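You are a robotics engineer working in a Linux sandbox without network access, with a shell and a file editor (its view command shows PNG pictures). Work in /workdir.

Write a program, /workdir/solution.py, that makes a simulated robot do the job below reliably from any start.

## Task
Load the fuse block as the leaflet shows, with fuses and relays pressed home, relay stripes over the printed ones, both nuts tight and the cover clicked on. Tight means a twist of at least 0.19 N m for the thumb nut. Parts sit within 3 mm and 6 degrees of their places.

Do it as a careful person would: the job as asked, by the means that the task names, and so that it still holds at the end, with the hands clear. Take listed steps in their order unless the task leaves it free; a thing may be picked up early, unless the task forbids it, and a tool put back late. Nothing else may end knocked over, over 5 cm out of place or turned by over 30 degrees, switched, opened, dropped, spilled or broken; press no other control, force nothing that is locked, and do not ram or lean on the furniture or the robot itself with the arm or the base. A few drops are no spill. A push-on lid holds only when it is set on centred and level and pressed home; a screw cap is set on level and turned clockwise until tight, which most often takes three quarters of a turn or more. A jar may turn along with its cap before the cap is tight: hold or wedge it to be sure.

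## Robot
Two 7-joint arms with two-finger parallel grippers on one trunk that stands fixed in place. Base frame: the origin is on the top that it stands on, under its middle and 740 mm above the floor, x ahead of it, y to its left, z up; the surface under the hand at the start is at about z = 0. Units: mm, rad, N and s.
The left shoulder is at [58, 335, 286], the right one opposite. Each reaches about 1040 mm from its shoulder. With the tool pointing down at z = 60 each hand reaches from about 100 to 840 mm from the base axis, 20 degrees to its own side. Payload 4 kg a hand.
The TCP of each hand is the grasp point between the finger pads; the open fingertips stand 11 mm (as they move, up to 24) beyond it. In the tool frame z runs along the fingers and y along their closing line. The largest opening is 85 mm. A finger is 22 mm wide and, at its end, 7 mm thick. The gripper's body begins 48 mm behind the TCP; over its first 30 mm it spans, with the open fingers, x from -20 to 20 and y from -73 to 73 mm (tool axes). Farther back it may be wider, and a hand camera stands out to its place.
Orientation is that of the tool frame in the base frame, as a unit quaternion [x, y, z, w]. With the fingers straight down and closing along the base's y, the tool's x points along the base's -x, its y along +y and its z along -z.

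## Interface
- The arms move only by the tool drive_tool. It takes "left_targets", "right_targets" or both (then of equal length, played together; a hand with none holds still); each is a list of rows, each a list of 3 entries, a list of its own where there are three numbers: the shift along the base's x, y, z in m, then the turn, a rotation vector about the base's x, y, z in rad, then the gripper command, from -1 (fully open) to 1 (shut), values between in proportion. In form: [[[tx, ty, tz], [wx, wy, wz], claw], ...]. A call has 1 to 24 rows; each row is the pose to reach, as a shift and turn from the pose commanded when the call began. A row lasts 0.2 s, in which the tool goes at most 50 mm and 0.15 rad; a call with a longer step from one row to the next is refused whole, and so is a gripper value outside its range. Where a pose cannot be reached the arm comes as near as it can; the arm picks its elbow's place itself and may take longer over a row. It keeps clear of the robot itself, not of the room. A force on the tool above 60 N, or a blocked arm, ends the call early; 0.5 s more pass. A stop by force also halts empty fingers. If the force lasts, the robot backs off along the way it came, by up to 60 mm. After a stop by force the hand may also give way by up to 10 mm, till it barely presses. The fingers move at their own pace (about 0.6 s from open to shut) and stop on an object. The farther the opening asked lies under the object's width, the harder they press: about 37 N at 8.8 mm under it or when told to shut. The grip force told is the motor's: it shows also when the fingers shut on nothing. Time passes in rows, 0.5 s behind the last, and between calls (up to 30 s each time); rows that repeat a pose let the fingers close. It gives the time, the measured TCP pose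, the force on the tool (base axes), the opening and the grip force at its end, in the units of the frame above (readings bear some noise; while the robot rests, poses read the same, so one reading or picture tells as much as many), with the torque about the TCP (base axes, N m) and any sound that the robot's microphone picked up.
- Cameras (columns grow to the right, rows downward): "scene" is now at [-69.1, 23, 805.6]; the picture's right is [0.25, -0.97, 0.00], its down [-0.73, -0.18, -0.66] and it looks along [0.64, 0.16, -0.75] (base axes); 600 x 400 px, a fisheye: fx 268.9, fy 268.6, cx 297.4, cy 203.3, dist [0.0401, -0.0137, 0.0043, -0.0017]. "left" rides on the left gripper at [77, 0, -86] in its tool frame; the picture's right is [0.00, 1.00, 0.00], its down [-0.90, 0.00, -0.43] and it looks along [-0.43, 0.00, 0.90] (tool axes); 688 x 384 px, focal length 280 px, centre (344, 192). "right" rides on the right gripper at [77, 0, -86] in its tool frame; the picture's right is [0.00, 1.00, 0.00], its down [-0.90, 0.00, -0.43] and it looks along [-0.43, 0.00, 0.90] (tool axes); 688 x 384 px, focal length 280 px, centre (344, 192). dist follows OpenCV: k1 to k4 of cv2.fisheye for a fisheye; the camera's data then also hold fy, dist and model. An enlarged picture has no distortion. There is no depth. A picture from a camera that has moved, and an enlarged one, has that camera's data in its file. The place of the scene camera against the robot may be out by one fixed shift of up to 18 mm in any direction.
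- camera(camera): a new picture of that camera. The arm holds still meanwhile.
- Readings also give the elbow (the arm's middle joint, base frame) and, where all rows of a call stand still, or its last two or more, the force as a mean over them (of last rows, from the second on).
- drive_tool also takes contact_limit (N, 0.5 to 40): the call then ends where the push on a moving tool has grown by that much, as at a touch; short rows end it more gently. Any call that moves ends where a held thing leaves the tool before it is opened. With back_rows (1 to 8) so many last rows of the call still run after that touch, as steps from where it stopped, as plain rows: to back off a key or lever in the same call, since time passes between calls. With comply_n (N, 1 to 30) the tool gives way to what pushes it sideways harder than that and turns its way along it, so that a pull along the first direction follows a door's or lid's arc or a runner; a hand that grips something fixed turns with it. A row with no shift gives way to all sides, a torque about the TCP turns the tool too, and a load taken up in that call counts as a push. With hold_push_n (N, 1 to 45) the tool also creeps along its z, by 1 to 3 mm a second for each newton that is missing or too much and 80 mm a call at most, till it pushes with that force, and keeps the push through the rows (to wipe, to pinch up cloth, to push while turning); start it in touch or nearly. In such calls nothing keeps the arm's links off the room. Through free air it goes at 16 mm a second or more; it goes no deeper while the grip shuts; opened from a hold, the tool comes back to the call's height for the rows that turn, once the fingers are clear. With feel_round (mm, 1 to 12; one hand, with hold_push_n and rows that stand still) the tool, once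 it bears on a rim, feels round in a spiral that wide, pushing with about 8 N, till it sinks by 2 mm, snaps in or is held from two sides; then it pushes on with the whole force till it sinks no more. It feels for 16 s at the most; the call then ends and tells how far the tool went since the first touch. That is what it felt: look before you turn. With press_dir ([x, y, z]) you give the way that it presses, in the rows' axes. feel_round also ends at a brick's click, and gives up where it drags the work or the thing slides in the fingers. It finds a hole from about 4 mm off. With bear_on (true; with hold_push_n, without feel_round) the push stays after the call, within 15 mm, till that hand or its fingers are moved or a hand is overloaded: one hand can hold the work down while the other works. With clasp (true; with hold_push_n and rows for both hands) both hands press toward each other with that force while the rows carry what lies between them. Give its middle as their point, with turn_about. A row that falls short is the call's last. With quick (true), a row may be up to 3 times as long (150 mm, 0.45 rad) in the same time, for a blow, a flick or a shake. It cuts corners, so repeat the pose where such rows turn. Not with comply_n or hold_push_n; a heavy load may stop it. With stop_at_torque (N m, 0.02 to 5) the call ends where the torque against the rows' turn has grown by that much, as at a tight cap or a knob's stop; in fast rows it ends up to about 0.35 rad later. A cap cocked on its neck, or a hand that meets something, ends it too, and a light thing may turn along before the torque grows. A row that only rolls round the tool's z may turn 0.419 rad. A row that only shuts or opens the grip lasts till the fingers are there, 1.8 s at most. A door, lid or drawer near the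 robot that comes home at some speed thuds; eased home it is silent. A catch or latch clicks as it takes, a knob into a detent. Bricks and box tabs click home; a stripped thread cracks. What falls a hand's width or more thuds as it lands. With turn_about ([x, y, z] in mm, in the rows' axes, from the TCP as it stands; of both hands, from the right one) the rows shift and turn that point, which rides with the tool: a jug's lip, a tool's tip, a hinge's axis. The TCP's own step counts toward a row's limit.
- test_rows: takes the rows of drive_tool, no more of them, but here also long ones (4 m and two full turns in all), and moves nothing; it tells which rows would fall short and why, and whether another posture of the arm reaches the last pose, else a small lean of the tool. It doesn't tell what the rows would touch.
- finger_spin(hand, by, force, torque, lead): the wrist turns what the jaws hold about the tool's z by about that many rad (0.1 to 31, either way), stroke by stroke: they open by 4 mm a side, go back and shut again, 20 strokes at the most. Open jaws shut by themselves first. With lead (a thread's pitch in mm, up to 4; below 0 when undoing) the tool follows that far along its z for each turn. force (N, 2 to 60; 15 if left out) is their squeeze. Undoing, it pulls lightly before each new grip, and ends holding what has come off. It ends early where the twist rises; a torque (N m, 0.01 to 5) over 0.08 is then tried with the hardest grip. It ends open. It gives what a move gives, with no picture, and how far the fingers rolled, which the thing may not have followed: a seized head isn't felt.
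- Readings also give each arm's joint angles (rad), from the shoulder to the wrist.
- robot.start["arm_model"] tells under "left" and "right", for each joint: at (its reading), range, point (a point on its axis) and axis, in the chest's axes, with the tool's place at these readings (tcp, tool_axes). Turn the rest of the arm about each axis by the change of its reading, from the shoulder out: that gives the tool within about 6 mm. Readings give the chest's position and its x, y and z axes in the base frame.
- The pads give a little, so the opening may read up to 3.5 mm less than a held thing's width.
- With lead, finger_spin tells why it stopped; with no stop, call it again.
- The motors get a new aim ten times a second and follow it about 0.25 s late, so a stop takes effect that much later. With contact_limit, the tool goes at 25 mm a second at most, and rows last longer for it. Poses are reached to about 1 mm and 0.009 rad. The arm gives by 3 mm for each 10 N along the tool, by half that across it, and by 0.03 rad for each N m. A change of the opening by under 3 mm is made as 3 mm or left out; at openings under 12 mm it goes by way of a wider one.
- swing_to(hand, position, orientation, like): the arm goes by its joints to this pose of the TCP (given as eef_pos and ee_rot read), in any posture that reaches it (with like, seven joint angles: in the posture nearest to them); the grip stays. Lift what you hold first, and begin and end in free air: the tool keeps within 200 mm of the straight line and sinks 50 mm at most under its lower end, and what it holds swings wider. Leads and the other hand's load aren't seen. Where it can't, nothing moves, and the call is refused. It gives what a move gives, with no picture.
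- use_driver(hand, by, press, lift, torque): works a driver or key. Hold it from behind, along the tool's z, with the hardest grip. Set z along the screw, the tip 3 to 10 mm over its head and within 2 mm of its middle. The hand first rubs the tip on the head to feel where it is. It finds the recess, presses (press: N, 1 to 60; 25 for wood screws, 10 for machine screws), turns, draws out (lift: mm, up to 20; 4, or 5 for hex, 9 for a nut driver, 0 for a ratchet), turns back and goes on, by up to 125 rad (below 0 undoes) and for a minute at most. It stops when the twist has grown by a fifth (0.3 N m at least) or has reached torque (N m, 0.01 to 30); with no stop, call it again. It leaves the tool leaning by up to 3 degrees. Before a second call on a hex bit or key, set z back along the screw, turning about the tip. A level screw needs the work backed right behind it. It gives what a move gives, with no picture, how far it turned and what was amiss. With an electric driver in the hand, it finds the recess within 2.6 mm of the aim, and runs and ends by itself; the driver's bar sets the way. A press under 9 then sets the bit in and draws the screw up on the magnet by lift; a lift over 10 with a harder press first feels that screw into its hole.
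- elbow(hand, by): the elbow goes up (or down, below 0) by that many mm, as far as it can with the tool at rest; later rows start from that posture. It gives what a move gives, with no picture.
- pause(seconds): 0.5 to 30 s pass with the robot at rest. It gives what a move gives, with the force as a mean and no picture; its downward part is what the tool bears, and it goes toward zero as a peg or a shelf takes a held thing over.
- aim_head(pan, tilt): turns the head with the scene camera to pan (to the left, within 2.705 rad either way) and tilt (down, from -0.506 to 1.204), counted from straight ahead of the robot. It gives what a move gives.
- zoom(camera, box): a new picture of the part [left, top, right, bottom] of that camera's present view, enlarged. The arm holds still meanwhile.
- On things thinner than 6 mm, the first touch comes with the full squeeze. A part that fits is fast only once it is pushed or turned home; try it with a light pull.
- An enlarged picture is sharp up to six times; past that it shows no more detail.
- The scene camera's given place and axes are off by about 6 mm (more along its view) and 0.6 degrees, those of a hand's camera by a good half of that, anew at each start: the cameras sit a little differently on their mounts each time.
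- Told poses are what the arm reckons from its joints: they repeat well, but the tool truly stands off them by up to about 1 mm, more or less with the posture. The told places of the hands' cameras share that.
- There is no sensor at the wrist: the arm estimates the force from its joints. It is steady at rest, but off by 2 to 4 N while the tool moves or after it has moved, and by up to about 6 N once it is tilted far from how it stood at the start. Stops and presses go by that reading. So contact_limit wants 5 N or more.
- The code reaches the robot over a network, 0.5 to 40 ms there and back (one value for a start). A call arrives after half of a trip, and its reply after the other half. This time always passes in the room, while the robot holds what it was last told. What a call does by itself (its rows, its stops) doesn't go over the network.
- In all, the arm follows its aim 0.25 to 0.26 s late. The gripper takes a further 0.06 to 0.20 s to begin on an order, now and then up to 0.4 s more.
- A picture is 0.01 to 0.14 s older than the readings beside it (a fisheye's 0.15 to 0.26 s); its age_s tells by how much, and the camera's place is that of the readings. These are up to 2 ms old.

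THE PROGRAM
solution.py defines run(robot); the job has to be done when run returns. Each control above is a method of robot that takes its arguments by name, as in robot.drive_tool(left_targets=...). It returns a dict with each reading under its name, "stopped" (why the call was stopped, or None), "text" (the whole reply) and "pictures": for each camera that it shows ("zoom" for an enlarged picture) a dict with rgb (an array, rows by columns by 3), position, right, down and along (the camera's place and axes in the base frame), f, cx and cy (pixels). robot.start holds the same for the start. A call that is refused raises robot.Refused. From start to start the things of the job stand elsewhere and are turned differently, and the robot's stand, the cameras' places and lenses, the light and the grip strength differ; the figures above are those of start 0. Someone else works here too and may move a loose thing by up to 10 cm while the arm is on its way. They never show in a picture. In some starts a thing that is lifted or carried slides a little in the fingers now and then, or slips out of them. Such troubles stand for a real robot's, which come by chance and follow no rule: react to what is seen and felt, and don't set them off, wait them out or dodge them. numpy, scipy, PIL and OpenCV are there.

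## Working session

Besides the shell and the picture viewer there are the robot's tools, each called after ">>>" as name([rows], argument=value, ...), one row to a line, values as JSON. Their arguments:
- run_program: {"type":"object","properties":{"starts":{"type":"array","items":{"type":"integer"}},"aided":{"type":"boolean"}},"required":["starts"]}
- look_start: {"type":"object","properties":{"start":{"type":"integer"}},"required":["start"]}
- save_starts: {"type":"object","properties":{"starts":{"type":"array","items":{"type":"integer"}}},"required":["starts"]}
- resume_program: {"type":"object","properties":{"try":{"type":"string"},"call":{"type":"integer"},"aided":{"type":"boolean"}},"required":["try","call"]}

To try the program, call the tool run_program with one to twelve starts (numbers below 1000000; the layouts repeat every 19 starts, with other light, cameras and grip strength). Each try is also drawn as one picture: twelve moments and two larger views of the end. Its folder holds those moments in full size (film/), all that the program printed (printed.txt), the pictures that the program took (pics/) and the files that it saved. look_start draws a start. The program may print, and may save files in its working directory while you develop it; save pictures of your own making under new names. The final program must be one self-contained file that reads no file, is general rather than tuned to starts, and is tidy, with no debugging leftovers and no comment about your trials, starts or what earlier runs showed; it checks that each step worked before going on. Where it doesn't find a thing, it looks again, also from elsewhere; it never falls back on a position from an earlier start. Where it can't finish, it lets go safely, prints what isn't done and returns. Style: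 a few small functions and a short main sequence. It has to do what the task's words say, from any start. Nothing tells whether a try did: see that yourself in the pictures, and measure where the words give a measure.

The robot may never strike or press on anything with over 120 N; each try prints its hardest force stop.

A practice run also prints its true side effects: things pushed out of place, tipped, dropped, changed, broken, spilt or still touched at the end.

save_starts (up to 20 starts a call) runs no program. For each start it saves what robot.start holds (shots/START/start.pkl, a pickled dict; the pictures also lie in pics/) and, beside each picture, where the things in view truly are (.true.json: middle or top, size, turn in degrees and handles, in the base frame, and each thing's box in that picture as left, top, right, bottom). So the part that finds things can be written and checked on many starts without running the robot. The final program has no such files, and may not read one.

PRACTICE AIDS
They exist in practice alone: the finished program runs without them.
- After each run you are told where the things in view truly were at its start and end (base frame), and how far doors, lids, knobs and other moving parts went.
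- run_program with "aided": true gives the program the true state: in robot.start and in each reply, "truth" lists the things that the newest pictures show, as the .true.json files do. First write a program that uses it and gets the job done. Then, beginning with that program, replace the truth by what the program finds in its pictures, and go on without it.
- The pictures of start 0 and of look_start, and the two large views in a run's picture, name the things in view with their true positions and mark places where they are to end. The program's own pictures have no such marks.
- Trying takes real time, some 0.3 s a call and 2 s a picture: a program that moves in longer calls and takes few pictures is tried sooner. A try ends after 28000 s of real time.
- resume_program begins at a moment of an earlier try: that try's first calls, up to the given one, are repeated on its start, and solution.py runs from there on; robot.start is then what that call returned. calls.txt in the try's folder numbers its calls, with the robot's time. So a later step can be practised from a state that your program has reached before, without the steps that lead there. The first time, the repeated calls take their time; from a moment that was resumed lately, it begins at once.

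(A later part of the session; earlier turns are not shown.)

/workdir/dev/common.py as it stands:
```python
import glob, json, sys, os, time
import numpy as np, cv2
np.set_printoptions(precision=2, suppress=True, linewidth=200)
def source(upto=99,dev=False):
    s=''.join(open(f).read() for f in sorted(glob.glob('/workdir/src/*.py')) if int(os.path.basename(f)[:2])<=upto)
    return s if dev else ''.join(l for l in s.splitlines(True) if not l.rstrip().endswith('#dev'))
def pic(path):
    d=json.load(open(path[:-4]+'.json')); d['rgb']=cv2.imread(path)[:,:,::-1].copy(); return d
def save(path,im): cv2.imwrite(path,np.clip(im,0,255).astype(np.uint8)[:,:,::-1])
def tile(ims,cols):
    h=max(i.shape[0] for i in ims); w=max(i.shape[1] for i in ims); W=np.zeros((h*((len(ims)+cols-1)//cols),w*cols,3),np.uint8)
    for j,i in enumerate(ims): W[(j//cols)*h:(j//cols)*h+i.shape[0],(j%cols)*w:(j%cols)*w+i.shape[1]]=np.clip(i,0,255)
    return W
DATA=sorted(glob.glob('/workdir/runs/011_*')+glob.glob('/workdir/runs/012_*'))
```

```bash
cd /workdir; cat src/70_plan*
```

```text
# ---------------------------------------------------------------- choosing grips

Grip = namedtuple("Grip", "tool width")               # the tool's pose in the part's frame
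Plan = namedtuple("Plan", "arm pose grip margin landing sighting")
STROKE = 26.0                                         # degrees either way that keep the fingers off the link
FINGER = 11.0                                         # half the width of a finger


def upward(pose):
    """The part's axis that points up."""
    index = np.abs(pose[2, :3]).argmax()
    return np.eye(3)[index] * np.sign(pose[2, index])


def tumbles(kind, up):
    """How many quarter turns a part needs before a hand, or two, can take it for seating."""
    return max(0, 1 - up[2] - (kind.tips > 10))


def pinch(kind, up, across, flip, lean=0.0, shared=False):
    """A grip from above. A shared one leaves the part's top end to the other hand."""
    along, sine = np.cross(across, up), np.sin(lean * DEG)
    heights, sides = kind.corners @ up, kind.corners @ across
    level = kind.tips if up[2] > 0 else (kind.solids[0].corners @ up).max() - 14
    level = max(level, heights.min() + 1 + FINGER * abs(sine))
    centre = Z * (kind.tips - FINGER - 4) if shared else kind.middle
    tip = up * level + across * (sides.min() + sides.max()) / 2 + along * (centre @ along - np.clip(16 * sine, -8.5, 8.5))
    z = -up * np.cos(lean * DEG) - along * sine
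    return Grip(frame(tip - z * fingertip(np.ptp(sides)), z, flip * along), np.ptp(sides))


def laden(kind, grip):
    """Balls that fill the open hand and the part in it."""
    return np.vstack([hand_balls(min(grip.width + 12, 85)), balls(place(inverse(grip.tool), kind.corners), 0)])


def seating(bench, arm, step, grip):
    """The turn on its seat at which the arm can seat a part in this grip, or None."""
    tools = {angle: bench.block @ step.seat @ spin(angle) @ grip.tool for angle in step.kind.turns if angle % 180 == 0}
    options = [angle for angle, tool in tools.items() if arm.reaches(tool, laden(step.kind, grip))]
    return min(options, key=lambda angle: abs(arm.kinematics.solve(tools[angle])[6]), default=None)


def free_spots(bench, near, radius):
    """Points on the table: first the near ones with so much bare table all round, then tighter ones."""
    points = Grid((80, -500), (560, 520), 30).points(0).reshape(-1, 3)
    lack = np.maximum(radius - BENCH_MAP.read(bench.space, points), 0)
    return points[np.argsort(length(points - near) + 30 * lack)]


def takes(bench, arm, step, giver):
    """The arm's grips for seating a part that it gets from the giver's grip, the better view first."""
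    grips = [pinch(step.kind, Z, Y, flip) for flip in (1, -1)]
    grips.sort(key=lambda grip: -grip.tool[:3, 0] @ giver[:3, 2])
    return [grip for grip in grips if seating(bench, arm, step, grip) is not None]


def meeting(bench, arm, step, grip, near):
    """A pose of the part, over bare table if it can be, at which the other hand can take it."""
    hands = frame(np.zeros(3), grip.tool[:3, 2] - Z, grip.tool[:3, 2] + Z)
    points = free_spots(bench, near, 60)
    for take in takes(bench, arm.other, step, grip.tool):
        for point, angle in product([*points[:60:2], *points[60::5]], (0, 30, -30)):
            pose = frame(point + 130 * Z, -Z, heading((angle - 90 * arm.side) * DEG)) @ inverse(hands)
            joints = arm.posture(pose @ grip.tool, laden(step.kind, grip))
            if joints is not None and all(
                    arm.other.posture(pose @ shift(z=back) @ take.tool, hand_balls(take.width + 14), joints)
                    is not None for back in (0, 50)):
                return pose
    return None


def direct_grips(kind, pose):
    """Grips that lead to the seat without putting the part down, each with the part's pose."""
    up = upward(pose)
    if up[2] > 0:
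        return [(pose @ spin(angle), pinch(kind, up, Y, flip))
                for angle in kind.turns if angle < 180 for flip in (1, -1)]
    if tumbles(kind, up) == 0:
        return [(pose, pinch(kind, up, np.cross(Z, up), flip, shared=True)) for flip in (1, -1)]
    return []


def leads_on(bench, arm, step, pose, grip):
    """Whether the arm can take the part so, and it or the other arm can then seat it."""
    key = arm.name, grip.tool.round(2).tobytes()
    if key not in bench.answers:
        way = seating(bench, arm, step, grip) if upward(pose)[2] > 0 else meeting(bench, arm, step, grip, pose[:3, 3])
        bench.answers[key] = way is not None
    return bench.answers[key] and arm.reaches(pose @ grip.tool, laden(step.kind, grip))


def landing(bench, arm, step, pose, grip):
    """A pose on bare table where the arm can put the part for a better grip, or None."""
    kind, shape, now = step.kind, laden(step.kind, grip), tumbles(step.kind, upward(pose))
    ups = [up for up in (X, Y, Z, -X, -Y, -Z)
           if up @ grip.tool[:3, 2] < -0.68 and tumbles(kind, up) < max(now, 1)]
    for up, point, angle in product(ups, free_spots(bench, pose[:3, 3], 50)[:120:2], range(0, 360, 45)):
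        spot = resting(kind.solids, up, point, angle)
        low = np.array([ball[:3] for ball in moved(spot @ grip.tool, shape) if ball[2] - ball[3] < 50])
        if BENCH_MAP.read(bench.space, low).min() > 20 and arm.reaches(spot @ grip.tool, shape) and (
                tumbles(kind, up) or any(leads_on(bench, taker, step, *each)
                                         for taker in bench.arms for each in direct_grips(kind, spot))):
            return spot
    return None


def crowding(kind, sighting, tool, opening):
    """The area of other things under the open fingers."""
    top = sighting.top
    taken = (~top.seen if sighting.level else top.layer("bare") < 0.01).astype(np.uint8)
    own, fingers = np.zeros_like(taken), np.zeros_like(taken)
    for solid in kind.solids:
        paint(own, top.shadow(solid, sighting.pose), 1)
    for side in (-1, 1):
        corners = place(tool, [(x, side * (opening / 2 + y), fingertip(opening) - back)
                               for x in (-FINGER, FINGER) for y, back in ((0, 0), (8, 0), (0, 12), (14, 12))])
        corners = corners[corners[:, 2] < corners[:, 2].min() + 11] if corners[:, 2].min() > 12 else corners
        paint(fingers, cv2.convexHull(top.grid.pixels(corners).astype(np.float32))[:, 0], 1)
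    return (taken & fingers & (1 - cv2.dilate(own, np.ones((5, 5))))).sum() * top.grid.cell ** 2


def plans(bench, step, sighting, tolerance):
    """Ways to take the part, best first: straight to its seat, or by way of a better place."""
    kind, up = step.kind, upward(sighting.pose)

    def roomy(options):
        for (pose, grip), margin in product(options, (6, 3)):
            tool = pose @ grip.tool
            untried = all(gap(tool, other)[0] > 8 or gap(tool, other)[1] > 0.3 for other in bench.blocked)
            if untried and grip.width < 76 and crowding(kind, sighting, tool, grip.width + 2 * margin) <= tolerance:
                yield pose, grip, margin

    arms = sorted(bench.arms, key=lambda arm: length(sighting.pose[:3, 3] - arm.kinematics.foot))
    for arm, (pose, grip, margin) in product(arms, roomy(direct_grips(kind, sighting.pose))):
        if leads_on(bench, arm, step, pose, grip):
            yield Plan(arm, pose, grip, margin, None, sighting)
    for lean in (0, 15, -15, 30, -30, 45, -45):
        options = [(sighting.pose, pinch(kind, up, across, flip, lean))
                   for across in (Y, X, Z) if across @ up == 0 and (across[2] == 0 or abs(lean) < 20) for flip in (1, -1)]
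        for arm, (pose, grip, margin) in product(arms, roomy(options)):
            if arm.reaches(pose @ grip.tool, laden(kind, grip)):
                spot = landing(bench, arm, step, pose, grip)
                if spot is not None:
                    yield Plan(arm, pose, grip, margin, spot, sighting)


def choose(bench, step):
    """A plan for fetching the step's part: with the fingers well clear of other things, if it can be."""
    loose = sum(each.kind is step.kind and each not in bench.placed for stage in STAGES for each in stage)
    seen = []
    for sighting in islice(sightings(bench, step.kind), loose):
        seen.append(sighting)
        for plan in plans(bench, step, sighting, 15):
            return plan
    for tolerance, sighting in product((50, 120, 300), seen):
        for plan in plans(bench, step, sighting, tolerance):
            return plan
    bench.blocked.clear()
    raise Trouble("the part cannot be taken" if seen else "the part is not in sight")


def on_nut(step, flip, angle=0.0, lift=0.0):
    """The tool's pose for turning a nut, in the block's frame. It is set off a little from the link's body."""
    away = np.sign(step.seat[0, 3] - np.mean(STUDS, 0)[0])
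    return step.seat @ spin(angle) @ shift(3 * away, 0, lift - NUT.tips) @ pinch(NUT, Z, Y, flip).tool


def teamwork(bench, step):
    """The arm that is to turn a nut, its flip, and the pose in which the other hand holds the block down."""
    for arm, flip in product(sorted(bench.arms, key=lambda arm: -arm.side * bench.block[1, 0]), (-1, 1)):
        strokes = [arm.posture(bench.block @ on_nut(step, flip, angle, lift), hand_balls(36))
                   for angle, lift in ((-STROKE - 5, 0), (0, 0), (STROKE + 5, 0), (0, 70))]
        if any(joints is None for joints in strokes) or np.ptp(strokes, axis=0).max() > 1.5:
            continue
        for lean, azimuth, roll in product((30, 15), (180, 140, 220), (0, 180, 90, 270)):
            z = -heading(azimuth * DEG) * np.sin(lean * DEG) - Z * np.cos(lean * DEG)
            hold = bench.block @ frame((*SOCKETS[0], 60) - z * fingertip(0), z, X) @ spin(roll)
            if all(arm.other.posture(pose, hand_balls(0) + (0, 0, 0, 10), joints) is not None
                   for joints in strokes for pose in (shift(z=-10) @ hold, shift(z=50) @ hold)):
                return arm, flip, hold
    raise Trouble("the nut is out of reach")
```

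```bash
cd /workdir; cat src/80_do* src/90_main*
```

```text
# ---------------------------------------------------------------- handling parts

Placing = namedtuple("Placing", "arm tool width clicks")    # the grip in the block's frame; clicks heard before
SWAYS = (0, 1.5, -1.5, -3, 0, 3, 0)


def squeeze(arm, kind, grip):
    """Shuts the fingers on a part with full force."""
    if abs(arm.grip(grip.width - 12) - grip.width) > 4:
        raise Trouble("the fingers missed the part")
    arm.load = balls(place(inverse(grip.tool), kind.corners), 0)


def release(arm, width, away=50.0):
    """Opens the fingers a little and draws them back."""
    arm.grip(width + 11)
    arm.load = arm.load[:0]
    arm.line(arm.aim @ shift(z=-away))


def measure(kind, guess, views, spread, axes=None, screens=()):
    """A part's pose from close views, and the quality of the fit."""
    axes = shift(*place(guess, kind.middle)) @ (np.eye(4) if axes is None else nudged(axes, -axes[:3, 3]))
    pose, _ = fit(kind.solids, guess, views, spread, axes, screens)
    return fit(kind.solids, pose, views, np.array(spread) / 2, axes, screens)


def pick(bench, kind, plan):
    """Takes a resting part and lifts it."""
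    arm, grip, sighting = plan.arm, plan.grip, plan.sighting
    bench.blocked.append(plan.pose @ grip.tool)
    arm.other.park()
    arm.width = grip.width + 2 * plan.margin
    arm.travel(shift(z=55) @ plan.pose @ grip.tool)
    middle, yaw = place(plan.pose, kind.middle), 120 / kind.size
    views = [arm.look(middle, 50 + kind.size)]
    pose, quality = measure(kind, plan.pose, views, (2.5, 2.5, 0.5, 0.3, 0.3, yaw), None, arm.fingers())
    if sighting.level or quality < 0.55:
        screens = arm.fingers()
        arm.line(shift(z=15) @ arm.aim @ shift(x=-40))
        views.append(arm.look(middle, 50 + kind.size))
        pose, quality = measure(kind, plan.pose, views, (3, 3, 5, 2 * yaw, 2 * yaw, yaw), None, screens)
    note_fit("pick", kind, pose, views[0], quality, len(views), pose[2, :3])  #dev
    if quality < 0.45 and not sighting.sure:
        raise Trouble("the part is no longer there")
    goal = (pose if quality > 0.45 else plan.pose) @ grip.tool
    arm.line(shift(z=42) @ goal)
    arm.line(goal, step=5, contact_limit=8)
    if gap(arm.pose, goal)[0] > 3.5:
        raise Trouble("the fingers came down on something")
    squeeze(arm, kind, grip)
    bench.blocked.pop()
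    arm.line(raised(arm.aim, arm.shape), step=20)


def put_down(arm, tool):
    """Lowers the held part on to the table."""
    arm.travel(shift(z=20) @ tool)
    arm.line(shift(z=-1) @ tool, step=2, contact_limit=6)
    arm.grip(arm.opening + 12)
    arm.load = arm.load[:0]
    arm.line(shift(z=50) @ arm.aim)


def in_hand(kind, tool, grip, views, screens, depth=2.5):
    """Where a held part truly is: it may have slid or tipped between the pads."""
    best = (None, -1.0)
    for tip, slide in product((0, 14, -14), (0, 6, -6)):
        guess = tool @ shift(x=slide, z=15) @ turn(Y * tip * DEG) @ shift(z=-15) @ inverse(grip.tool)
        spread = (2.5, 1.5, depth, 0.7, 70 / kind.size, 0.7)
        pose, quality = measure(kind, guess, views, spread, tool, screens)
        best = max(best, (pose, quality - 0.1 * bool(tip)), key=lambda each: each[1])
        if best[1] > 0.7:
            break
    note_fit("in hand", kind, best[0], views[0], best[1], (grip.tool @ inverse(tool) @ best[0]), screens=screens)  #dev
    if best[1] < 0.35:
        raise Trouble("the part is not where it should be in the fingers")
    return best[0]


def by_stripe(pose, view):
    """The relay's pose, turned so that its stripe lies on the white."""
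    stripe = np.linspace((-11, 10.5, 26), (11, 10.5, 26), 12)
    return max((pose @ spin(angle) for angle in (0, 90, 180, 270)),
               key=lambda each: np.median(sample(view.rgb, view.project(place(each, stripe))[None])))


def hand_over(bench, giver, step, grip):
    """Passes a lying part to the other hand, which takes it by its top. Gives that hand's grip."""
    taker, kind = giver.other, step.kind
    pose = meeting(bench, giver, step, grip, giver.pose[:3, 3])
    if pose is None:
        raise Trouble("the hands cannot meet")
    giver.travel(pose @ grip.tool)
    options = [take for take in takes(bench, taker, step, grip.tool)
               if taker.posture(pose @ take.tool, hand_balls(take.width + 14), giver.joints) is not None]
    if not options:
        raise Trouble("the hands cannot meet")
    take = options[0]
    taker.width = take.width + 14
    taker.travel(pose @ shift(z=45) @ take.tool)
    views = [taker.look(place(pose, kind.middle), 80)]
    screens = giver.fingers() + taker.fingers()
    taker.line(taker.aim @ shift(x=-45))
    views.append(taker.look(place(pose, kind.middle), 80))
    pose = in_hand(kind, giver.pose, grip, views, screens)
    if kind is RELAY:
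        pose = by_stripe(pose, views[0])
    taker.line(pose @ shift(z=45) @ take.tool)
    taker.line(pose @ shift(z=25) @ take.tool)
    taker.line(pose @ take.tool, step=5, contact_limit=8)
    if gap(taker.pose, pose @ take.tool)[0] > 4:
        taker.line(pose @ shift(z=45) @ take.tool)
        raise Trouble("the hands touched")
    squeeze(taker, kind, take)
    release(giver, grip.width)
    giver.park()
    return take


def sight_seat(bench, arm, step, part):
    """Looks at the seat, with the step's part at that pose, and measures the block anew. Gives the view."""
    point, solids = step.seat[:3, 3], BLOCK + bench.parts(step)
    screens = arm.fingers() + arm.other.fingers() + screens_of(step.kind.solids, part)
    view = arm.look(place(bench.block @ step.seat, step.kind.middle), 90 + step.kind.size)
    pose, quality = fit_block(solids, [view], bench.block, screens, point)
    if quality < 0.7:
        farther = bench.search_block(solids, [view], bench.block, 18, range(-9, 10, 3), screens)
        pose, quality = farther if farther[1] > quality + 0.1 else (pose, quality)
    note_block(bench, pose, view, quality, screens, solids)  #dev
    if quality < 0.45:
        raise Trouble("the block is no longer there")
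    bench.block = shift(*place(pose, point) - place(levelled(pose), point)) @ levelled(pose)
    return view


def take_aim(bench, arm, step, grip, on_rim=False):
    """Measures the block and the held part in one picture. Gives the grip as it truly is.

    One picture cannot tell how deep the part sits in the fingers; resting on the rim does.
    """
    view = sight_seat(bench, arm, step, arm.pose @ inverse(grip.tool))
    if on_rim:
        error = (arm.pose @ inverse(grip.tool) - bench.block @ step.seat)[2, 3] - step.kind.rim
        grip = Grip(shift(z=np.clip(error, -3, 6)) @ grip.tool, grip.width)
    part = in_hand(step.kind, arm.pose, grip, [view], arm.fingers(), 0.1 if on_rim else 0.8)
    return Grip(inverse(part) @ arm.pose, grip.width)


def height_over(arm, goal):
    return (arm.pose - goal)[2, 3]


def press(arm, force, sways=()):
    """Pushes the held part down till it clicks, or up to the force; then sways it by so many mm in turn.

    Under load the arm gives sideways, which would tip the part, so each step steers the tool back.
    """
    line, clicks = arm.pose, arm.clicks

    def step(sway):
        aside = ((line @ shift(x=sway) - arm.pose)[:3, 3] + 0.3 * arm.reading("ft_force")) * (1, 1, 0)
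        down = np.clip(0.5 * (force + 2 - arm.reading("ft_force")[2]), -1, 3)
        arm.play([nudged(arm.aim, aside - down * Z)] * 2)
        if sway: note("  step", sway, (arm.pose - line)[:3, 3], arm.reading("ft_force"), (arm.aim - line)[:3, 3], arm.clicks - clicks)  #dev

    for _ in range(12):
        if arm.clicks == clicks and arm.reading("ft_force")[2] < force:
            step(0)
    for sway in sways:
        if arm.clicks == clicks:
            step(sway)
    arm.line(nudged(arm.aim, (arm.pose - arm.aim)[:3, 3]))


def goes_in(arm, kind, goal, start):
    """Lowers the part from the start height till it bears a light push. Tells whether it is past the rim."""
    arm.line(shift(z=start) @ goal, step=4, rest=1)
    arm.line(shift(z=-3) @ goal, step=2, contact_limit=6)
    touch = height_over(arm, goal)
    if touch > 2:
        press(arm, 11)
    note("touch", touch, (arm.pose - goal)[:3, 3], arm.reading("ft_force"))  #dev
    return height_over(arm, goal) < max(kind.gate, min(touch, kind.rim + 2) - 2.5)


def insert(bench, arm, step, grip, seat):
    """Brings the held part over its seat and lowers it in, feeling round if it must."""
    kind = step.kind
    hover = 58 - seat[2, 3] - kind.corners[:, 2].min()
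    arm.travel(shift(z=hover) @ bench.block @ seat @ grip.tool)
    for _ in range(4):
        grip = take_aim(bench, arm, step, grip)
        goal = bench.block @ seat @ grip.tool
        arm.line(shift(z=hover) @ goal)
        if goes_in(arm, kind, goal, min(kind.rim + 14, hover)):
            return
        grip = take_aim(bench, arm, step, grip, on_rim=True)
        goal = bench.block @ seat @ grip.tool
        arm.line(shift(z=5) @ arm.aim, step=3)
        if goes_in(arm, kind, goal, height_over(arm, goal)):
            return
        arm.push(11, feel_round=3)
        note("felt", (arm.pose - goal)[:3, 3], arm.reading("ft_force"))  #dev
        if height_over(arm, goal) < kind.gate:
            return
        arm.line(shift(z=hover - height_over(arm, goal)) @ arm.aim, step=8)
    raise Trouble("the part does not go in")


def seat_height(bench, arm, step):
    """How far above its seat the step's part is seen to sit."""
    view = sight_seat(bench, arm, step, bench.block @ step.seat)
    seat = bench.block @ step.seat
    screens = bench.loaded(step) + arm.fingers() + screens_of(BLOCK[:2], bench.block)
    pose, quality = measure(step.kind, seat, [view], (0.1, 0.1, 3, 0.1, 0.1, 0.1), None, screens)
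    note_fit("seated", step.kind, pose, view, quality, inverse(seat) @ pose, screens=screens)  #dev
    if quality < 0.4:
        del bench.placed[step]
        raise Trouble("the part is not in its seat")
    return (pose - seat)[2, 3]


def seat_part(bench, arm, step, grip):
    """Seats the held part, presses it till it clicks, and lets go of it."""
    angle, clicks = seating(bench, arm, step, grip), arm.clicks
    if angle is None:
        raise Trouble("the seat is out of reach")
    insert(bench, arm, step, grip, step.seat @ spin(angle))
    bench.placed[step] = Placing(arm, step.seat @ spin(angle) @ grip.tool, grip.width, clicks)
    arm.load = arm.load[:0]
    if step.kind.press and arm.clicks == clicks:
        press(arm, step.kind.press, SWAYS)
    note("pressed", arm.clicks - clicks, (inverse(bench.block @ step.seat) @ arm.pose @ inverse(grip.tool))[:3, 3], arm.reading("ft_force"))  #dev
    release(arm, grip.width, 45)


def finish(bench, step):
    """Checks a placed part by sight, and presses or screws it down as far as it needs."""
    arm, tool, width, clicks = bench.placed[step]
    if gap(arm.pose, shift(z=45) @ bench.block @ tool)[0] > 25:
        arm.width = width + 11
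        arm.travel(shift(z=45) @ bench.block @ tool)
    height = seat_height(bench, arm, step)
    if step.kind is NUT and height < 3:
        return tighten(bench, step)
    if step.kind.press and (height > 2.5 or arm.clicks == clicks):
        arm.line(shift(z=45) @ bench.block @ tool)
        arm.line(shift(z=max(height, 0) + 3) @ bench.block @ tool, step=5, contact_limit=8)
        arm.grip(width - 12)
        press(arm, step.kind.press + 6, SWAYS)
        release(arm, width, 45)
        height = seat_height(bench, arm, step)
    if height > (1.8 if step.kind.press and arm.clicks == clicks else 2.5):
        raise Trouble("the part is not home")


def stroke(arm, block, step, flip):
    """Turns a nut by one stroke while pushing on it. Tells whether the pads slid on it."""
    arm.line(block @ on_nut(step, flip, STROKE), step=6, swing=0.14)
    if arm.grip(14) < 21:
        raise Trouble("the fingers missed the nut")
    arm.line(block @ on_nut(step, flip, STROKE, -6))
    before = arm.pose
    push = arm.reading("ft_force")[2]  #dev
    arm.line(block @ on_nut(step, flip, -STROKE, -6), swing=0.07, rest=1)
    sunk = -height_over(arm, before)
    note("stroke", sunk, height_over(arm, arm.aim), push, arm.reading("ft_force"), arm.reading("moment")[2], arm.other.reading("ft_force"))  #dev
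    arm.grip(35)
    return sunk > 2.5


def tighten(bench, step):
    """Screws a nut down while the other hand holds the block.

    The pads slide on the nut only at a twist well over the one asked for, and as they slide the
    hand's push makes it sink. The nut is tight when they do so time after time and it is seen to be down.
    """
    arm, flip, hold = teamwork(bench, step)
    arm.other.park()
    arm.width, arm.other.width = 35, 0
    arm.travel(bench.block @ on_nut(step, flip, 0, 45))
    arm.other.travel(hold)
    arm.other.push(25, 8, press_dir=[0, 0, -1], bear_on=True)
    note("holder", arm.other.name, flip, arm.other.pose[:3, 3] - hold[:3, 3], arm.other.reading("ft_force"))  #dev
    block, slid = shift(), 0
    for _ in range(16):
        arm.line(bench.block @ on_nut(step, flip, 0, 40))
        height = seat_height(bench, arm, step)
        if slid >= 3 and height < -4.5:
            arm.other.line(shift(z=40) @ arm.other.aim)
            return
        block = bench.block if gap(block @ step.seat, bench.block @ step.seat)[0] > 3.5 else block
        arm.line(block @ on_nut(step, flip, STROKE, 25))
        for _ in range(6):
            slid = slid + 1 if stroke(arm, block, step, flip) else 0
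        arm.line(shift(z=25) @ arm.aim)
    raise Trouble("the nut does not come tight")


# ---------------------------------------------------------------- the sequence

def attempt(bench, step):
    """Fetches and seats one part. Tells whether it is in; it may only have got to a better place."""
    bench.survey()
    if step not in bench.placed:
        plan = choose(bench, step)
        note_plan(step, plan)  #dev
        arm, grip = plan.arm, plan.grip
        pick(bench, step.kind, plan)
        if plan.landing is not None:
            put_down(arm, plan.landing @ grip.tool)
            return False
        if upward(plan.pose)[2] < 1:
            arm, grip = arm.other, hand_over(bench, arm, step, grip)
        seat_part(bench, arm, step, grip)
    finish(bench, step)
    return True


def lay_down(bench, arm):
    """Lays what the hand holds on bare table."""
    shape, room = arm.shape, max(50, length(arm.load[:, :2]).max() + 10)
    for point, angle in product(free_spots(bench, arm.aim[:3, 3], room), range(0, 360, 45)):
        tool = raised(frame(point - 50 * Z, -Z, heading(angle * DEG)), shape, 0)
        if arm.reaches(tool, shape):
            return put_down(arm, tool)


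def let_go(bench):
    """Frees the hands, an empty one first, and parks them."""
    for arm in sorted(bench.arms, key=lambda arm: len(arm.load)):
        with suppress(Trouble):
            if len(arm.load) and arm.opening > arm.width + 5:
                lay_down(bench, arm)
            elif gap(arm.pose, arm.parking)[0] > 10:
                release(arm, arm.opening, 40)
            arm.park()


def complete(bench, stage):
    """Does the steps of a stage in turn, and comes back to those that fail. Tells whether all are done."""
    for step, _ in product(stage * 2, range(6)):
        if _S.get(step, 0) > 3: continue  #dev
        try:
            if step not in bench.seated and attempt(bench, step):
                bench.seated.append(step)
        except Trouble as trouble:
            print(f"{step.name}: {trouble}")
            _S[step] = _S.get(step, 0) + (2 if "in sight" in str(trouble) else 0.6)  #dev
            let_go(bench)
    return True  #dev
    return all(step in bench.seated for step in stage)


def run(robot):
    bench = Bench(robot)
    try:
        bench.calibrate()
        all(complete(bench, stage) for stage in STAGES)
    except Trouble as trouble:
        print(trouble)
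    let_go(bench)
    missing = [step.name for stage in STAGES for step in stage if step not in bench.seated]
    print("Not done: " + ", ".join(missing) if missing else "The fuse block is loaded.")
```

```bash
cd /workdir; ls runs/041_start38 | head -20; ls runs/041_start38/film; cat runs/041_start38/printed.txt; cat dev/t23.py; cat dev/log.py
```

```text
calls.txt
d001_survey.jpg
d002_survey.jpg
d003_examine.jpg
d004_pick.jpg
d005_inhand.jpg
d006_block.jpg
d007_inhand.jpg
d008_block.jpg
d009_seated.jpg
d010_survey.jpg
d011_examine.jpg
d012_pick.jpg
d013_inhand.jpg
d014_block.jpg
d015_inhand.jpg
d016_block.jpg
d017_seated.jpg
d018_survey.jpg
d019_examine.jpg
00_0s.png
01_80s.png
02_174s.png
03_339s.png
04_668s.png
05_924s.png
06_1135s.png
07_1553s.png
08_2139s.png
09_2629s.png
10_3070s.png
11_3474s.png
red fuse 8: the fingers came down on something
red fuse 8: the fingers came down on something
blue fuse 9: the part cannot be taken
blue fuse 9: the part cannot be taken
blue fuse 9: the part cannot be taken
blue fuse 9: the part cannot be taken
blue fuse 9: the part cannot be taken
blue fuse 9: the part cannot be taken
relay 1: stopped in row 1 (right hand): the held thing left the tool; the commanded pose is now the measured one
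relay 1: the fingers came down on something
relay 1: the fingers came down on something
relay 1: the fingers came down on something
relay 1: the part is not where it should be in the fingers
nut 1: the fingers missed the nut
Not done: blue fuse 9
import sys; sys.path.insert(0,'/workdir/dev')
from off import *
def before(r,c):
    L=open(rundir(r)+'/log.txt').read(); return max(int(x) for x in re.findall(r'\[(\d+)\|\d+\] survey',L) if int(x)<=c)
def case(r,c,step,pt,seated=0,plan=True):
    f,b=bench_at(r,before(r,c),seated); st=[s for s in ALL if s.name==step][0]
    n=max(i for i,k in enumerate(f.later) if k<=c); s=sighting_at(f,b,st.kind,n,pt)
    for a in b.arms: put(a,a.parked)
    if s is None or not plan: return s and print('   sure',s.sure)
    for tol in (15,50,120):
        p=next(plans(b,st,s,tol),None)
        if p: print('  ',r,step,'sure',s.sure,'tol',tol,p.arm.name,'w',p.grip.width,'m',p.margin,'lean',round(np.degrees(np.arccos(-(p.pose@p.grip.tool)[2,2]))),None if p.landing is None else (p.landing[:3,3].round(),upward(p.landing))); break
    else: print('   no plan',r,step)
if __name__=='__main__':
    case('033_start27',1992,'relay 1',(499,-260,0)); case('033_start32',607,'blue fuse 9',(489,250,0)); case('033_start32',289,'yellow fuse 5',(360,313,0))
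    case('033_start28',1242,'relay 3',(247,-417,0)); case('033_start21',896,'relay 3',(120,-264,0)); case('033_start29',2727,'fuse puller',(250,24,0))
    case('033_start28',2300,'fuse puller',(147,-259,0)); case('033_start21',1721,'nut 2',(342,-202,0)); case('033_start31',2727,'nut 2',(125,-185,0)); case('033_start31',2730,'nut 2',(125,-185,0)); case('033_start31',2711,'nut 2',(109,-140,0))
    f,b=bench_at('033_start31',before('033_start31',1213),[0,1,2,3,4,5,7,8,9,10]); spots(RELAY,b.top); spots(FUSE['green'],b.top)
#!/usr/bin/env python3
# log.py run from_call to_call [all]
import sys,glob,re
r=sorted(glob.glob('/workdir/runs/%s*'%sys.argv[1]))[0]; a,b=int(sys.argv[2]),int(sys.argv[3]); prev=None
L=open(r+'/log.txt').read().splitlines()
for i,l in enumerate(L):
    m=re.match(r'\[(\d+)\|',l)
    if not m or not a<=int(m.group(1))<=b: continue
    if len(sys.argv)<5:
        if ' sink ' in l and i+1<len(L) and (' sink ' in L[i+1] or 'heard' in L[i+1]): continue
        if any(k in l for k in ('survey','spots','calibration v')): continue
    print(re.sub(r'\|\d+\]',']',re.sub(r' +',' ',l))[:150])
```

```bash
cd /workdir; cat dev/off.py dev/hooks.py dev/mk.sh dev/res.py dev/y7.py
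```

```text
import sys,pickle,re; sys.path.insert(0,'/workdir/dev')
from common import *
import builtins
exec(source(dev=True))
def note(*a): print(*[round(x,2) if isinstance(x,float) else x for x in a])
def note_survey(*a): pass
def note_call(*a): pass
def note_plan(*a): pass
def note_block(*a): pass
def note_fit(tag,kind,pose,view,q,*more,screens=()): print(tag,'q',round(q,2),place(pose,kind.middle).round(1),upward(pose),*more)
def rundir(r): return sorted(glob.glob('/workdir/runs/%s*'%r))[0]
def callpics(r):
    """call number -> picture path"""
    d=rundir(r); calls=[l.split() for l in open(d+'/calls.txt')]; nums=[int(c[0]) for c in calls if c[-1] in('zoom','camera')]
    fs=sorted([f for f in glob.glob(d+'/pics/*.png') if not os.path.basename(f).startswith('000')],key=lambda f:int(os.path.basename(f).split('_')[0]))
    assert len(fs)==len(nums),(len(fs),len(nums)); return dict(zip(nums,fs))
class Fake:
    class Refused(Exception): pass
    def __init__(s,r):
        s.dir=rundir(r); s.layout=int(s.dir.split('start')[-1])%19
        s.start=pickle.load(open('/workdir/shots/%d/start.pkl'%s.layout,'rb')); s.pics=callpics(r); s.queue=[]
        s.start['pictures']={n:pic(s.dir+'/pics/000_%s.png'%n) for n in('scene','left','right')}
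    def aim_head(s,**k): pass
    def camera(s,**k): return {'pictures':{'scene':pic(s.pics[2])}}
    def zoom(s,**k):
        p=pic(s.pics[s.queue.pop(0)]); p['position']=np.array(p['position']); return {'pictures':{'zoom':p}}
def put(arm,joints,opening=85.):
    p=arm.kinematics.forward(joints)[0]; n=arm.name
    arm.readings.update({n+'_eef_pos':p[:3,3],n+'_ee_rot':Rotation.from_matrix(p[:3,:3]).as_quat(),n+'_joint angles':joints,n+'_opening':opening}); arm.aim=p
ALL=[s for st in STAGES for s in st]
def bench_at(r,call,seated=0):
    f=Fake(r); b=Bench(f); b.park=lambda:None
    for a in b.arms: put(a,a.parked)
    L=open(f.dir+'/log.txt').read()
    m=re.search(r'calibrated .*\] \[([^\]]*)\]\n',L); b.offset=np.array(m.group(1).split(),float)
    m=re.search(r'\[%d\|\d+\] survey d\d+ \[([^\]]*)\]'%call,L); v=np.array(m.group(1).split(),float); b.block=shift(*v[:3])@spin(v[5])
    b.seated=ALL[:seated] if isinstance(seated,int) else [ALL[i] for i in seated]
    b.find_furniture_later=b.seated
    k=max(k for k in f.pics if k<=call and k-1 in f.pics); f.queue=[k-1,k]; b.survey()
    b.placed={s:None for s in b.seated}; f.queue=[k-1,k]; b.survey()
    f.later=sorted(j for j in f.pics if j>k)
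    return f,b
def sighting_at(f,b,kind,n,point):
    """examine with the n-th picture after the survey"""
    p=pic(f.pics[f.later[n]]); arm=b.arms[0]
    best=min(b.arms,key=lambda a:abs(length(np.array(point)-a.kinematics.foot)-380))
    v=View(p,best.gains); tool=v.told@inverse(CAMERA); j=best.kinematics.solve(tool)
    if j is not None: put(best,j)
    g=globals(); old=g['look_at']; g['look_at']=lambda *a:(best,v)
    try: return examine(b,kind,np.array(point,float),5)
    finally: g['look_at']=old

# ---- development hooks
import time as _time
np.set_printoptions(precision=2, suppress=True, linewidth=250)
_S={'n':0,'calls':0,'truth':None,'t':0,'k':0}
_LOG=open('log.txt','w')
def note(*a):
    print('[%d|%.0f]'%(_S['calls'],_S['t']),*[round(x,2) if isinstance(x,float) else x for x in a],file=_LOG,flush=True)
_print=print
def print(*a,**k):
    _print(*a,**k)
    if 'file' not in k: note('PRINT',*a)
def note_call(arm,control,reply):
    _S['t']=reply.get('time_s',_S['t'])
    if 'truth' in reply: _S['truth']=reply['truth']
    extra=[l for l in reply['text'].splitlines() if not l.split(':')[0].startswith(('left_','right_','chest','head','time_s','truth','left joints','right joints','stops so far'))]
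    if control!='zoom' and (reply['stopped'] or any(extra)): note('  call',arm.name,control,' | '.join(extra).replace('the force on the tool changed by as much as was asked; the commanded pose now lies on the row\'s line, as far along as the tool got','CONTACT')[:260])
def _save(tag,im):
    _S['n']+=1; name='d%03d_%s.jpg'%(_S['n'],tag.replace(' ','')); cv2.imwrite(name,np.clip(im,0,255).astype(np.uint8)[:,:,::-1]); return name[:4]
def _overlay(view,solids,pose,screens=()):
    im=np.clip(view.rgb,0,255).astype(np.uint8)
    try: p,n,o=edge_points(solids,pose,view,screens,1.5)
    except ValueError: return im
    for a in view.project(p): cv2.circle(im,tuple((a*16).astype(int).tolist()),14,(255,0,255),-1,cv2.LINE_AA,4)
    return im
def _short(x):
    return np.append(x[:3,3],np.degrees(rotation_between(np.eye(4),x))).round(1) if getattr(x,'shape',0)==(4,4) else x
def note_fit(tag,kind,pose,view,q,*more,screens=()):
    note(tag,_save(tag,_overlay(view,kind.solids,pose,screens)),'q',float(q),'at',place(pose,kind.middle).round(1),'up',upward(pose),*[_short(m) for m in more])
def note_block(bench,pose,view,q,screens,solids):
    note('block',_save('block',_overlay(view,solids,pose,screens)),'q',float(q),_short(inverse(bench.block)@pose))
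def note_survey(bench,views):
    t=bench.top; im=t.rgb*(.35+.65*t.seen[...,None]); note('survey',_save('survey',np.rot90(im)[:,::-1]),_short(bench.block),'cpu',_time.process_time())
def note_plan(step,plan):
    note('PLAN',step.name,plan.arm.name,'w',plan.grip.width,'m',plan.margin,'z',(plan.pose@plan.grip.tool)[:3,2],'landing',None if plan.landing is None else (plan.landing[:3,3].round(),upward(plan.landing)))
class _Count:
    def __init__(s,r): s._r=r
    def __getattr__(s,k):
        f=getattr(s._r,k)
        if k in('start','Refused'): return f
        def g(**a):
            _S['calls']+=1; return f(**a)
        return g
_run=run
def run(robot): _run(_Count(robot))
#!/bin/bash
# mk.sh final | mk.sh - | mk.sh extra1.py,extra2.py
cd /workdir; python3 - "$@" <<'P'
import sys; sys.path.insert(0,'dev')
from common import source
a=sys.argv[1]
if a=='final': s=source()
else: s=source(dev=True)+open('dev/hooks.py').read()+''.join(open('dev/'+f).read() for f in a.split(',') if f!='-')
open('solution.py','w').write(s.rstrip()+'\n'); compile(s,'solution.py','exec'); print(len(s.splitlines()),'lines')
P
# python3 dev/res.py layout extra.py : solution for resume_program, with the start's arm model embedded
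import sys,pickle,subprocess,numpy as np
s=pickle.load(open('/workdir/shots/%s/start.pkl'%sys.argv[1],'rb'))
def plain(x): return {k:plain(v) for k,v in x.items()} if isinstance(x,dict) else np.asarray(x).tolist()
d={k:plain(s[k]) for k in('arm_model','chest position','chest axes')}
open('/workdir/dev/_emb.py','w').write('''
_EMB=%r
def _resume(robot):
    robot.start.update(_EMB); g=np.full((20,20,3),(103,125,104),np.uint8); robot.start['pictures']={n:{'rgb':g} for n in('left','right','scene')}
    return _Count(robot)
'''%d)
subprocess.run(['/workdir/dev/mk.sh','_emb.py,'+sys.argv[2]])
def run(robot):
    R=_resume(robot); b=Bench(R); arm=min(b.arms,key=lambda a:a.opening); arm.width=18
    global note
    note=lambda *a:_print(*a)
    press(arm,24,(0,1.5,-1.5,-3,0,3,0)); print('end',arm.reading('ft_force'))
```

```bash
cd /workdir; grep -n "blue fuse 9" runs/041_start38/log.txt | head; grep -n "green fuse 7" runs/041_start46/log.txt | head -5;  grep -n "relay 3" runs/041_start40/log.txt | head -30; grep -n "blue fuse 9" runs/041_start50/log.txt | head -30
```

```text
165:[579|999] PRINT blue fuse 9: the part cannot be taken
170:[591|1025] PRINT blue fuse 9: the part cannot be taken
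175:[603|1051] PRINT blue fuse 9: the part cannot be taken
180:[615|1077] PRINT blue fuse 9: the part cannot be taken
185:[627|1102] PRINT blue fuse 9: the part cannot be taken
190:[640|1129] PRINT blue fuse 9: the part cannot be taken
561:[1951|3474] PRINT Not done: blue fuse 9
139:[506|908] PRINT green fuse 7: the part cannot be taken
144:[521|932] PRINT green fuse 7: the part cannot be taken
149:[534|954] PRINT green fuse 7: the part cannot be taken
154:[547|977] PRINT green fuse 7: the part cannot be taken
159:[560|999] PRINT green fuse 7: the part cannot be taken
349:[1305|2228] PLAN relay 3 left w 27.7 m 6 z [-0.5  -0.   -0.86] landing (array([200., 100.,  12.]), array([0., 0., 1.]))
351:[1310|2236] PRINT relay 3: the part is no longer there
482:[1826|3078] PRINT relay 3: the part cannot be taken
613:[2364|3918] PLAN relay 3 left w 27.7 m 6 z [-0.5  -0.   -0.86] landing (array([200., 100.,  12.]), array([0., 0., 1.]))
615:[2369|3926] PRINT relay 3: the part is no longer there
752:[2889|4759] PRINT relay 3: the part cannot be taken
887:[3430|5624] PRINT relay 3: the part cannot be taken
1013:[3925|6428] PRINT relay 3: the part cannot be taken
1238:[4760|7876] PRINT Not done: relay 3
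157:[557|948] PLAN blue fuse 9 left w 30.0 m 6 z [ 0.  0. -1.] landing None
161:[581|989] PRINT blue fuse 9: stopped (right hand): the held thing left the tool; the commanded pose is now the measured one
166:[592|1009] PRINT blue fuse 9: the part cannot be taken
171:[601|1020] PRINT blue fuse 9: the part cannot be taken
176:[610|1031] PRINT blue fuse 9: the part cannot be taken
181:[619|1042] PRINT blue fuse 9: the part cannot be taken
186:[628|1052] PRINT blue fuse 9: the part cannot be taken
456:[1601|2729] PRINT Not done: blue fuse 9
```

```bash
cd /workdir; python3 dev/log.py 041_start38 560 592 all; python3 dev/log.py 041_start46 490 522 all; python3 dev/log.py 041_start50 550 602 all; python3 dev/log.py 041_start40 1280 1345 all
```

```text
[562] touch 8.04 [ 0.48 -0.25 3.64] [1.3 1.1 0.2]
[565] call left drive_tool heard: snap
[566] pressed 1 [-0.11 1.33 -0.56] [ 3.9 1.6 -0.2]
[569] block d076 q 0.91 [ 0.3 0.5 -0.1 0.3 0. 0.1]
[569] seated d077 q 0.85 at [358. 99.5 32.4] up [0. 0. 1.] [ 0. 0. -0.6 -0. -0. 0. ]
[575] find 0.76
[575] survey d078 [327.1 51.9 0. 0. 0. 89.4] cpu 34.74
[575] spots 462@135,286
[579] examine d079 q 0.92 at [131.2 284.8 4.6] up [1. 0. 0.] 497.04 0.7729444 0
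[579] PRINT blue fuse 9: the part cannot be taken
[587] find 0.76
[587] survey d080 [327.2 51.9 0. 0. 0. 89.3] cpu 36.4
[587] spots 461@135,286
[591] examine d081 q 0.94 at [131.3 284.9 4.6] up [1. 0. 0.] 496.13 0.76926035 0
[591] PRINT blue fuse 9: the part cannot be taken
[492] call right drive_tool heard: snap
[493] pressed 1 [ 1.64 -1.19 -1.12] [ 0.9 0.6 -1. ]
[496] block d058 q 0.92 [ 0.3 -1.5 0. 0.1 0. -0.1]
[496] seated d059 q 0.76 at [244.1 33.8 33.8] up [0. 0. 1.] [ 0. 0. 0.8 -0. 0. 0. ]
[502] find 0.83
[502] survey d060 [275.8 38.1 0. -0. -0. -94.7] cpu 38.99
[502] spots 587@165,305
[506] examine d061 q 0.95 at [159.7 304.1 4.6] up [1. 0. 0.] 224.49 0.35145843 0
[506] PRINT green fuse 7: the part cannot be taken
[515] find 0.83
[515] survey d062 [275.8 38.1 0. -0. -0. -94.7] cpu 40.56
[515] spots 588@165,305
[521] examine d063 q 0.97 at [159.9 304. 4.6] up [1. 0. 0.] 232.74 0.36391076 0
[521] PRINT green fuse 7: the part cannot be taken
[554] find 0.76
[554] survey d076 [321.6 43.1 0. 0. 0. -86.6] cpu 34.42
[554] spots 485@474,262
[557] examine d077 q 0.91 at [475.5 259. 4.6] up [1. 0. 0.] 484.88 0.88239706 0
[557] PLAN blue fuse 9 left w 30.0 m 6 z [ 0. 0. -1.] landing None
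[560] pick d078 q 0.95 at [474.8 259.4 4.9] up [1. 0. 0.] 1 [ 1. 0. -0.]
[572] in hand d079 q 0.82 at [500.7 331.5 135.6] up [0. 0. 1.] [-2.1 -0.9 -0.8 -0.4 2. -0.2]
[581] call right swing_to heard: thud | stopped (right hand): the held thing left the tool; the commanded pose is now the measured one
[581] PRINT blue fuse 9: stopped (right hand): the held thing left the tool; the commanded pose is now the measured one
[589] find 0.75
[589] survey d080 [321.6 43.1 0. 0. 0. -86.6] cpu 36.13
[589] spots 527@495,134
[592] examine d081 q 0.94 at [495.2 132.3 4.6] up [1. 0. 0.] 473.23 0.84679395 0
[592] PRINT blue fuse 9: the part cannot be taken
[598] find 0.75
[598] survey d082 [321.7 43.1 0. 0. 0. -86.6] cpu 37.54
[598] spots 527@495,134
[601] examine d083 q 0.91 at [495.3 132.4 4.6] up [1. 0. 0.] 469.41 0.82883143 0
[601] PRINT blue fuse 9: the part cannot be taken
[1281] examine d211 q 0.0 at [589. 335.5 13.8] up [-0. -1. -0.] -712.16 -0.7844896 0
[1285] examine d212 q 0.29 at [362. 97.6 14. ] up [1. 0. 0.] 29.1 0.026420973 0
[1289] examine d213 q 0.0 at [601. 380. 13.] up [-0. -0. -1.] -683.34 -0.80058974 0
[1293] examine d214 q 0.26 at [360.7 67.7 23. ] up [-0. -1. -0.] 51.84 0.04680919 9
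[1296] examine d215 q 0.33 at [285.9 111.3 13. ] up [-0. -0. -1.] 94.77 0.0944408 0
[1299] spots 220@563,555 -142@436,279
[1302] examine d216 q 0.11 at [547.5 576.8 24.9] up [0. 0. 1.] -707.87 -0.6165572 0
[1305] examine d217 q 0.06 at [433. 255.3 13.9] up [1. 0. 0.] -590.37 -0.65292215 0
[1305] PLAN relay 3 left w 27.7 m 6 z [-0.5 -0. -0.86] landing (array([200., 100., 12.]), array([0., 0., 1.]))
[1310] pick d218 q 0.32 at [369.8 107.7 28.4] up [0. 0. 1.] 2 [ 0.05 -0.1 0.99]
[1310] PRINT relay 3: the part is no longer there
[1317] find 0.77
[1317] survey d219 [325. 18.5 0. 0. 0. -89.9] cpu 240.0
[1317] spots 662@126,-266 45@285,115 24@400,-467 -93@307,-468 -190@243,-395 -202@286,-69
[1321] examine d220 q 0.57 at [ 120.4 -264.3 13.8] up [1. 0. 0.] 467.74 0.4369588 0
[1324] examine d221 q 0.28 at [308.1 104.7 13.9] up [-0. -1. -0.] 188.62 0.27943626 0
[1330] examine d222 q 0.14 at [ 378.8 -451.8 23.1] up [-0. -1. -0.] -171.14 -0.23477843 9
[1333] examine d223 q 0.13 at [ 288.1 -450.8 35.9] up [-0. -1. -0.] -302.95 -0.3660372 22
[1336] examine d224 q 0.31 at [ 241.1 -404.6 13.8] up [-0. -1. -0.] -28.59 -0.04272552 0
[1340] examine d225 q 0.35 at [286.2 -29.7 38.8] up [1. 0. 0.] 87.84 0.10167211 22
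[1340] spots 662@126,-266 45@285,115 24@400,-467 -93@307,-468 -190@243,-395 -202@286,-69
```

```bash
cd /workdir; python3 dev/mont.py pics/m.png 3 0.9 runs/041_start38/d078* runs/041_start38/d079* runs/041_start46/d061* runs/041_start50/d080* runs/041_start50/d081* runs/041_start40/d220*; cat dev/mont.py
```

```text
import sys
from PIL import Image, ImageDraw
out=sys.argv[1]; cols=int(sys.argv[2]); sc=float(sys.argv[3]); fs=sys.argv[4:]
ims=[Image.open(f).convert('RGB') for f in fs]
ims=[i.resize((int(i.width*sc),int(i.height*sc)),Image.LANCZOS) for i in ims]
w=max(i.width for i in ims); h=max(i.height for i in ims)
W=Image.new('RGB',(w*cols,h*((len(ims)+cols-1)//cols)))
for j,(im,f) in enumerate(zip(ims,fs)):
    ImageDraw.Draw(im).text((3,3),f.split('/')[-1][:-4],fill=(255,255,0))
    W.paste(im,((j%cols)*w,(j//cols)*h))
W.save(out)
```

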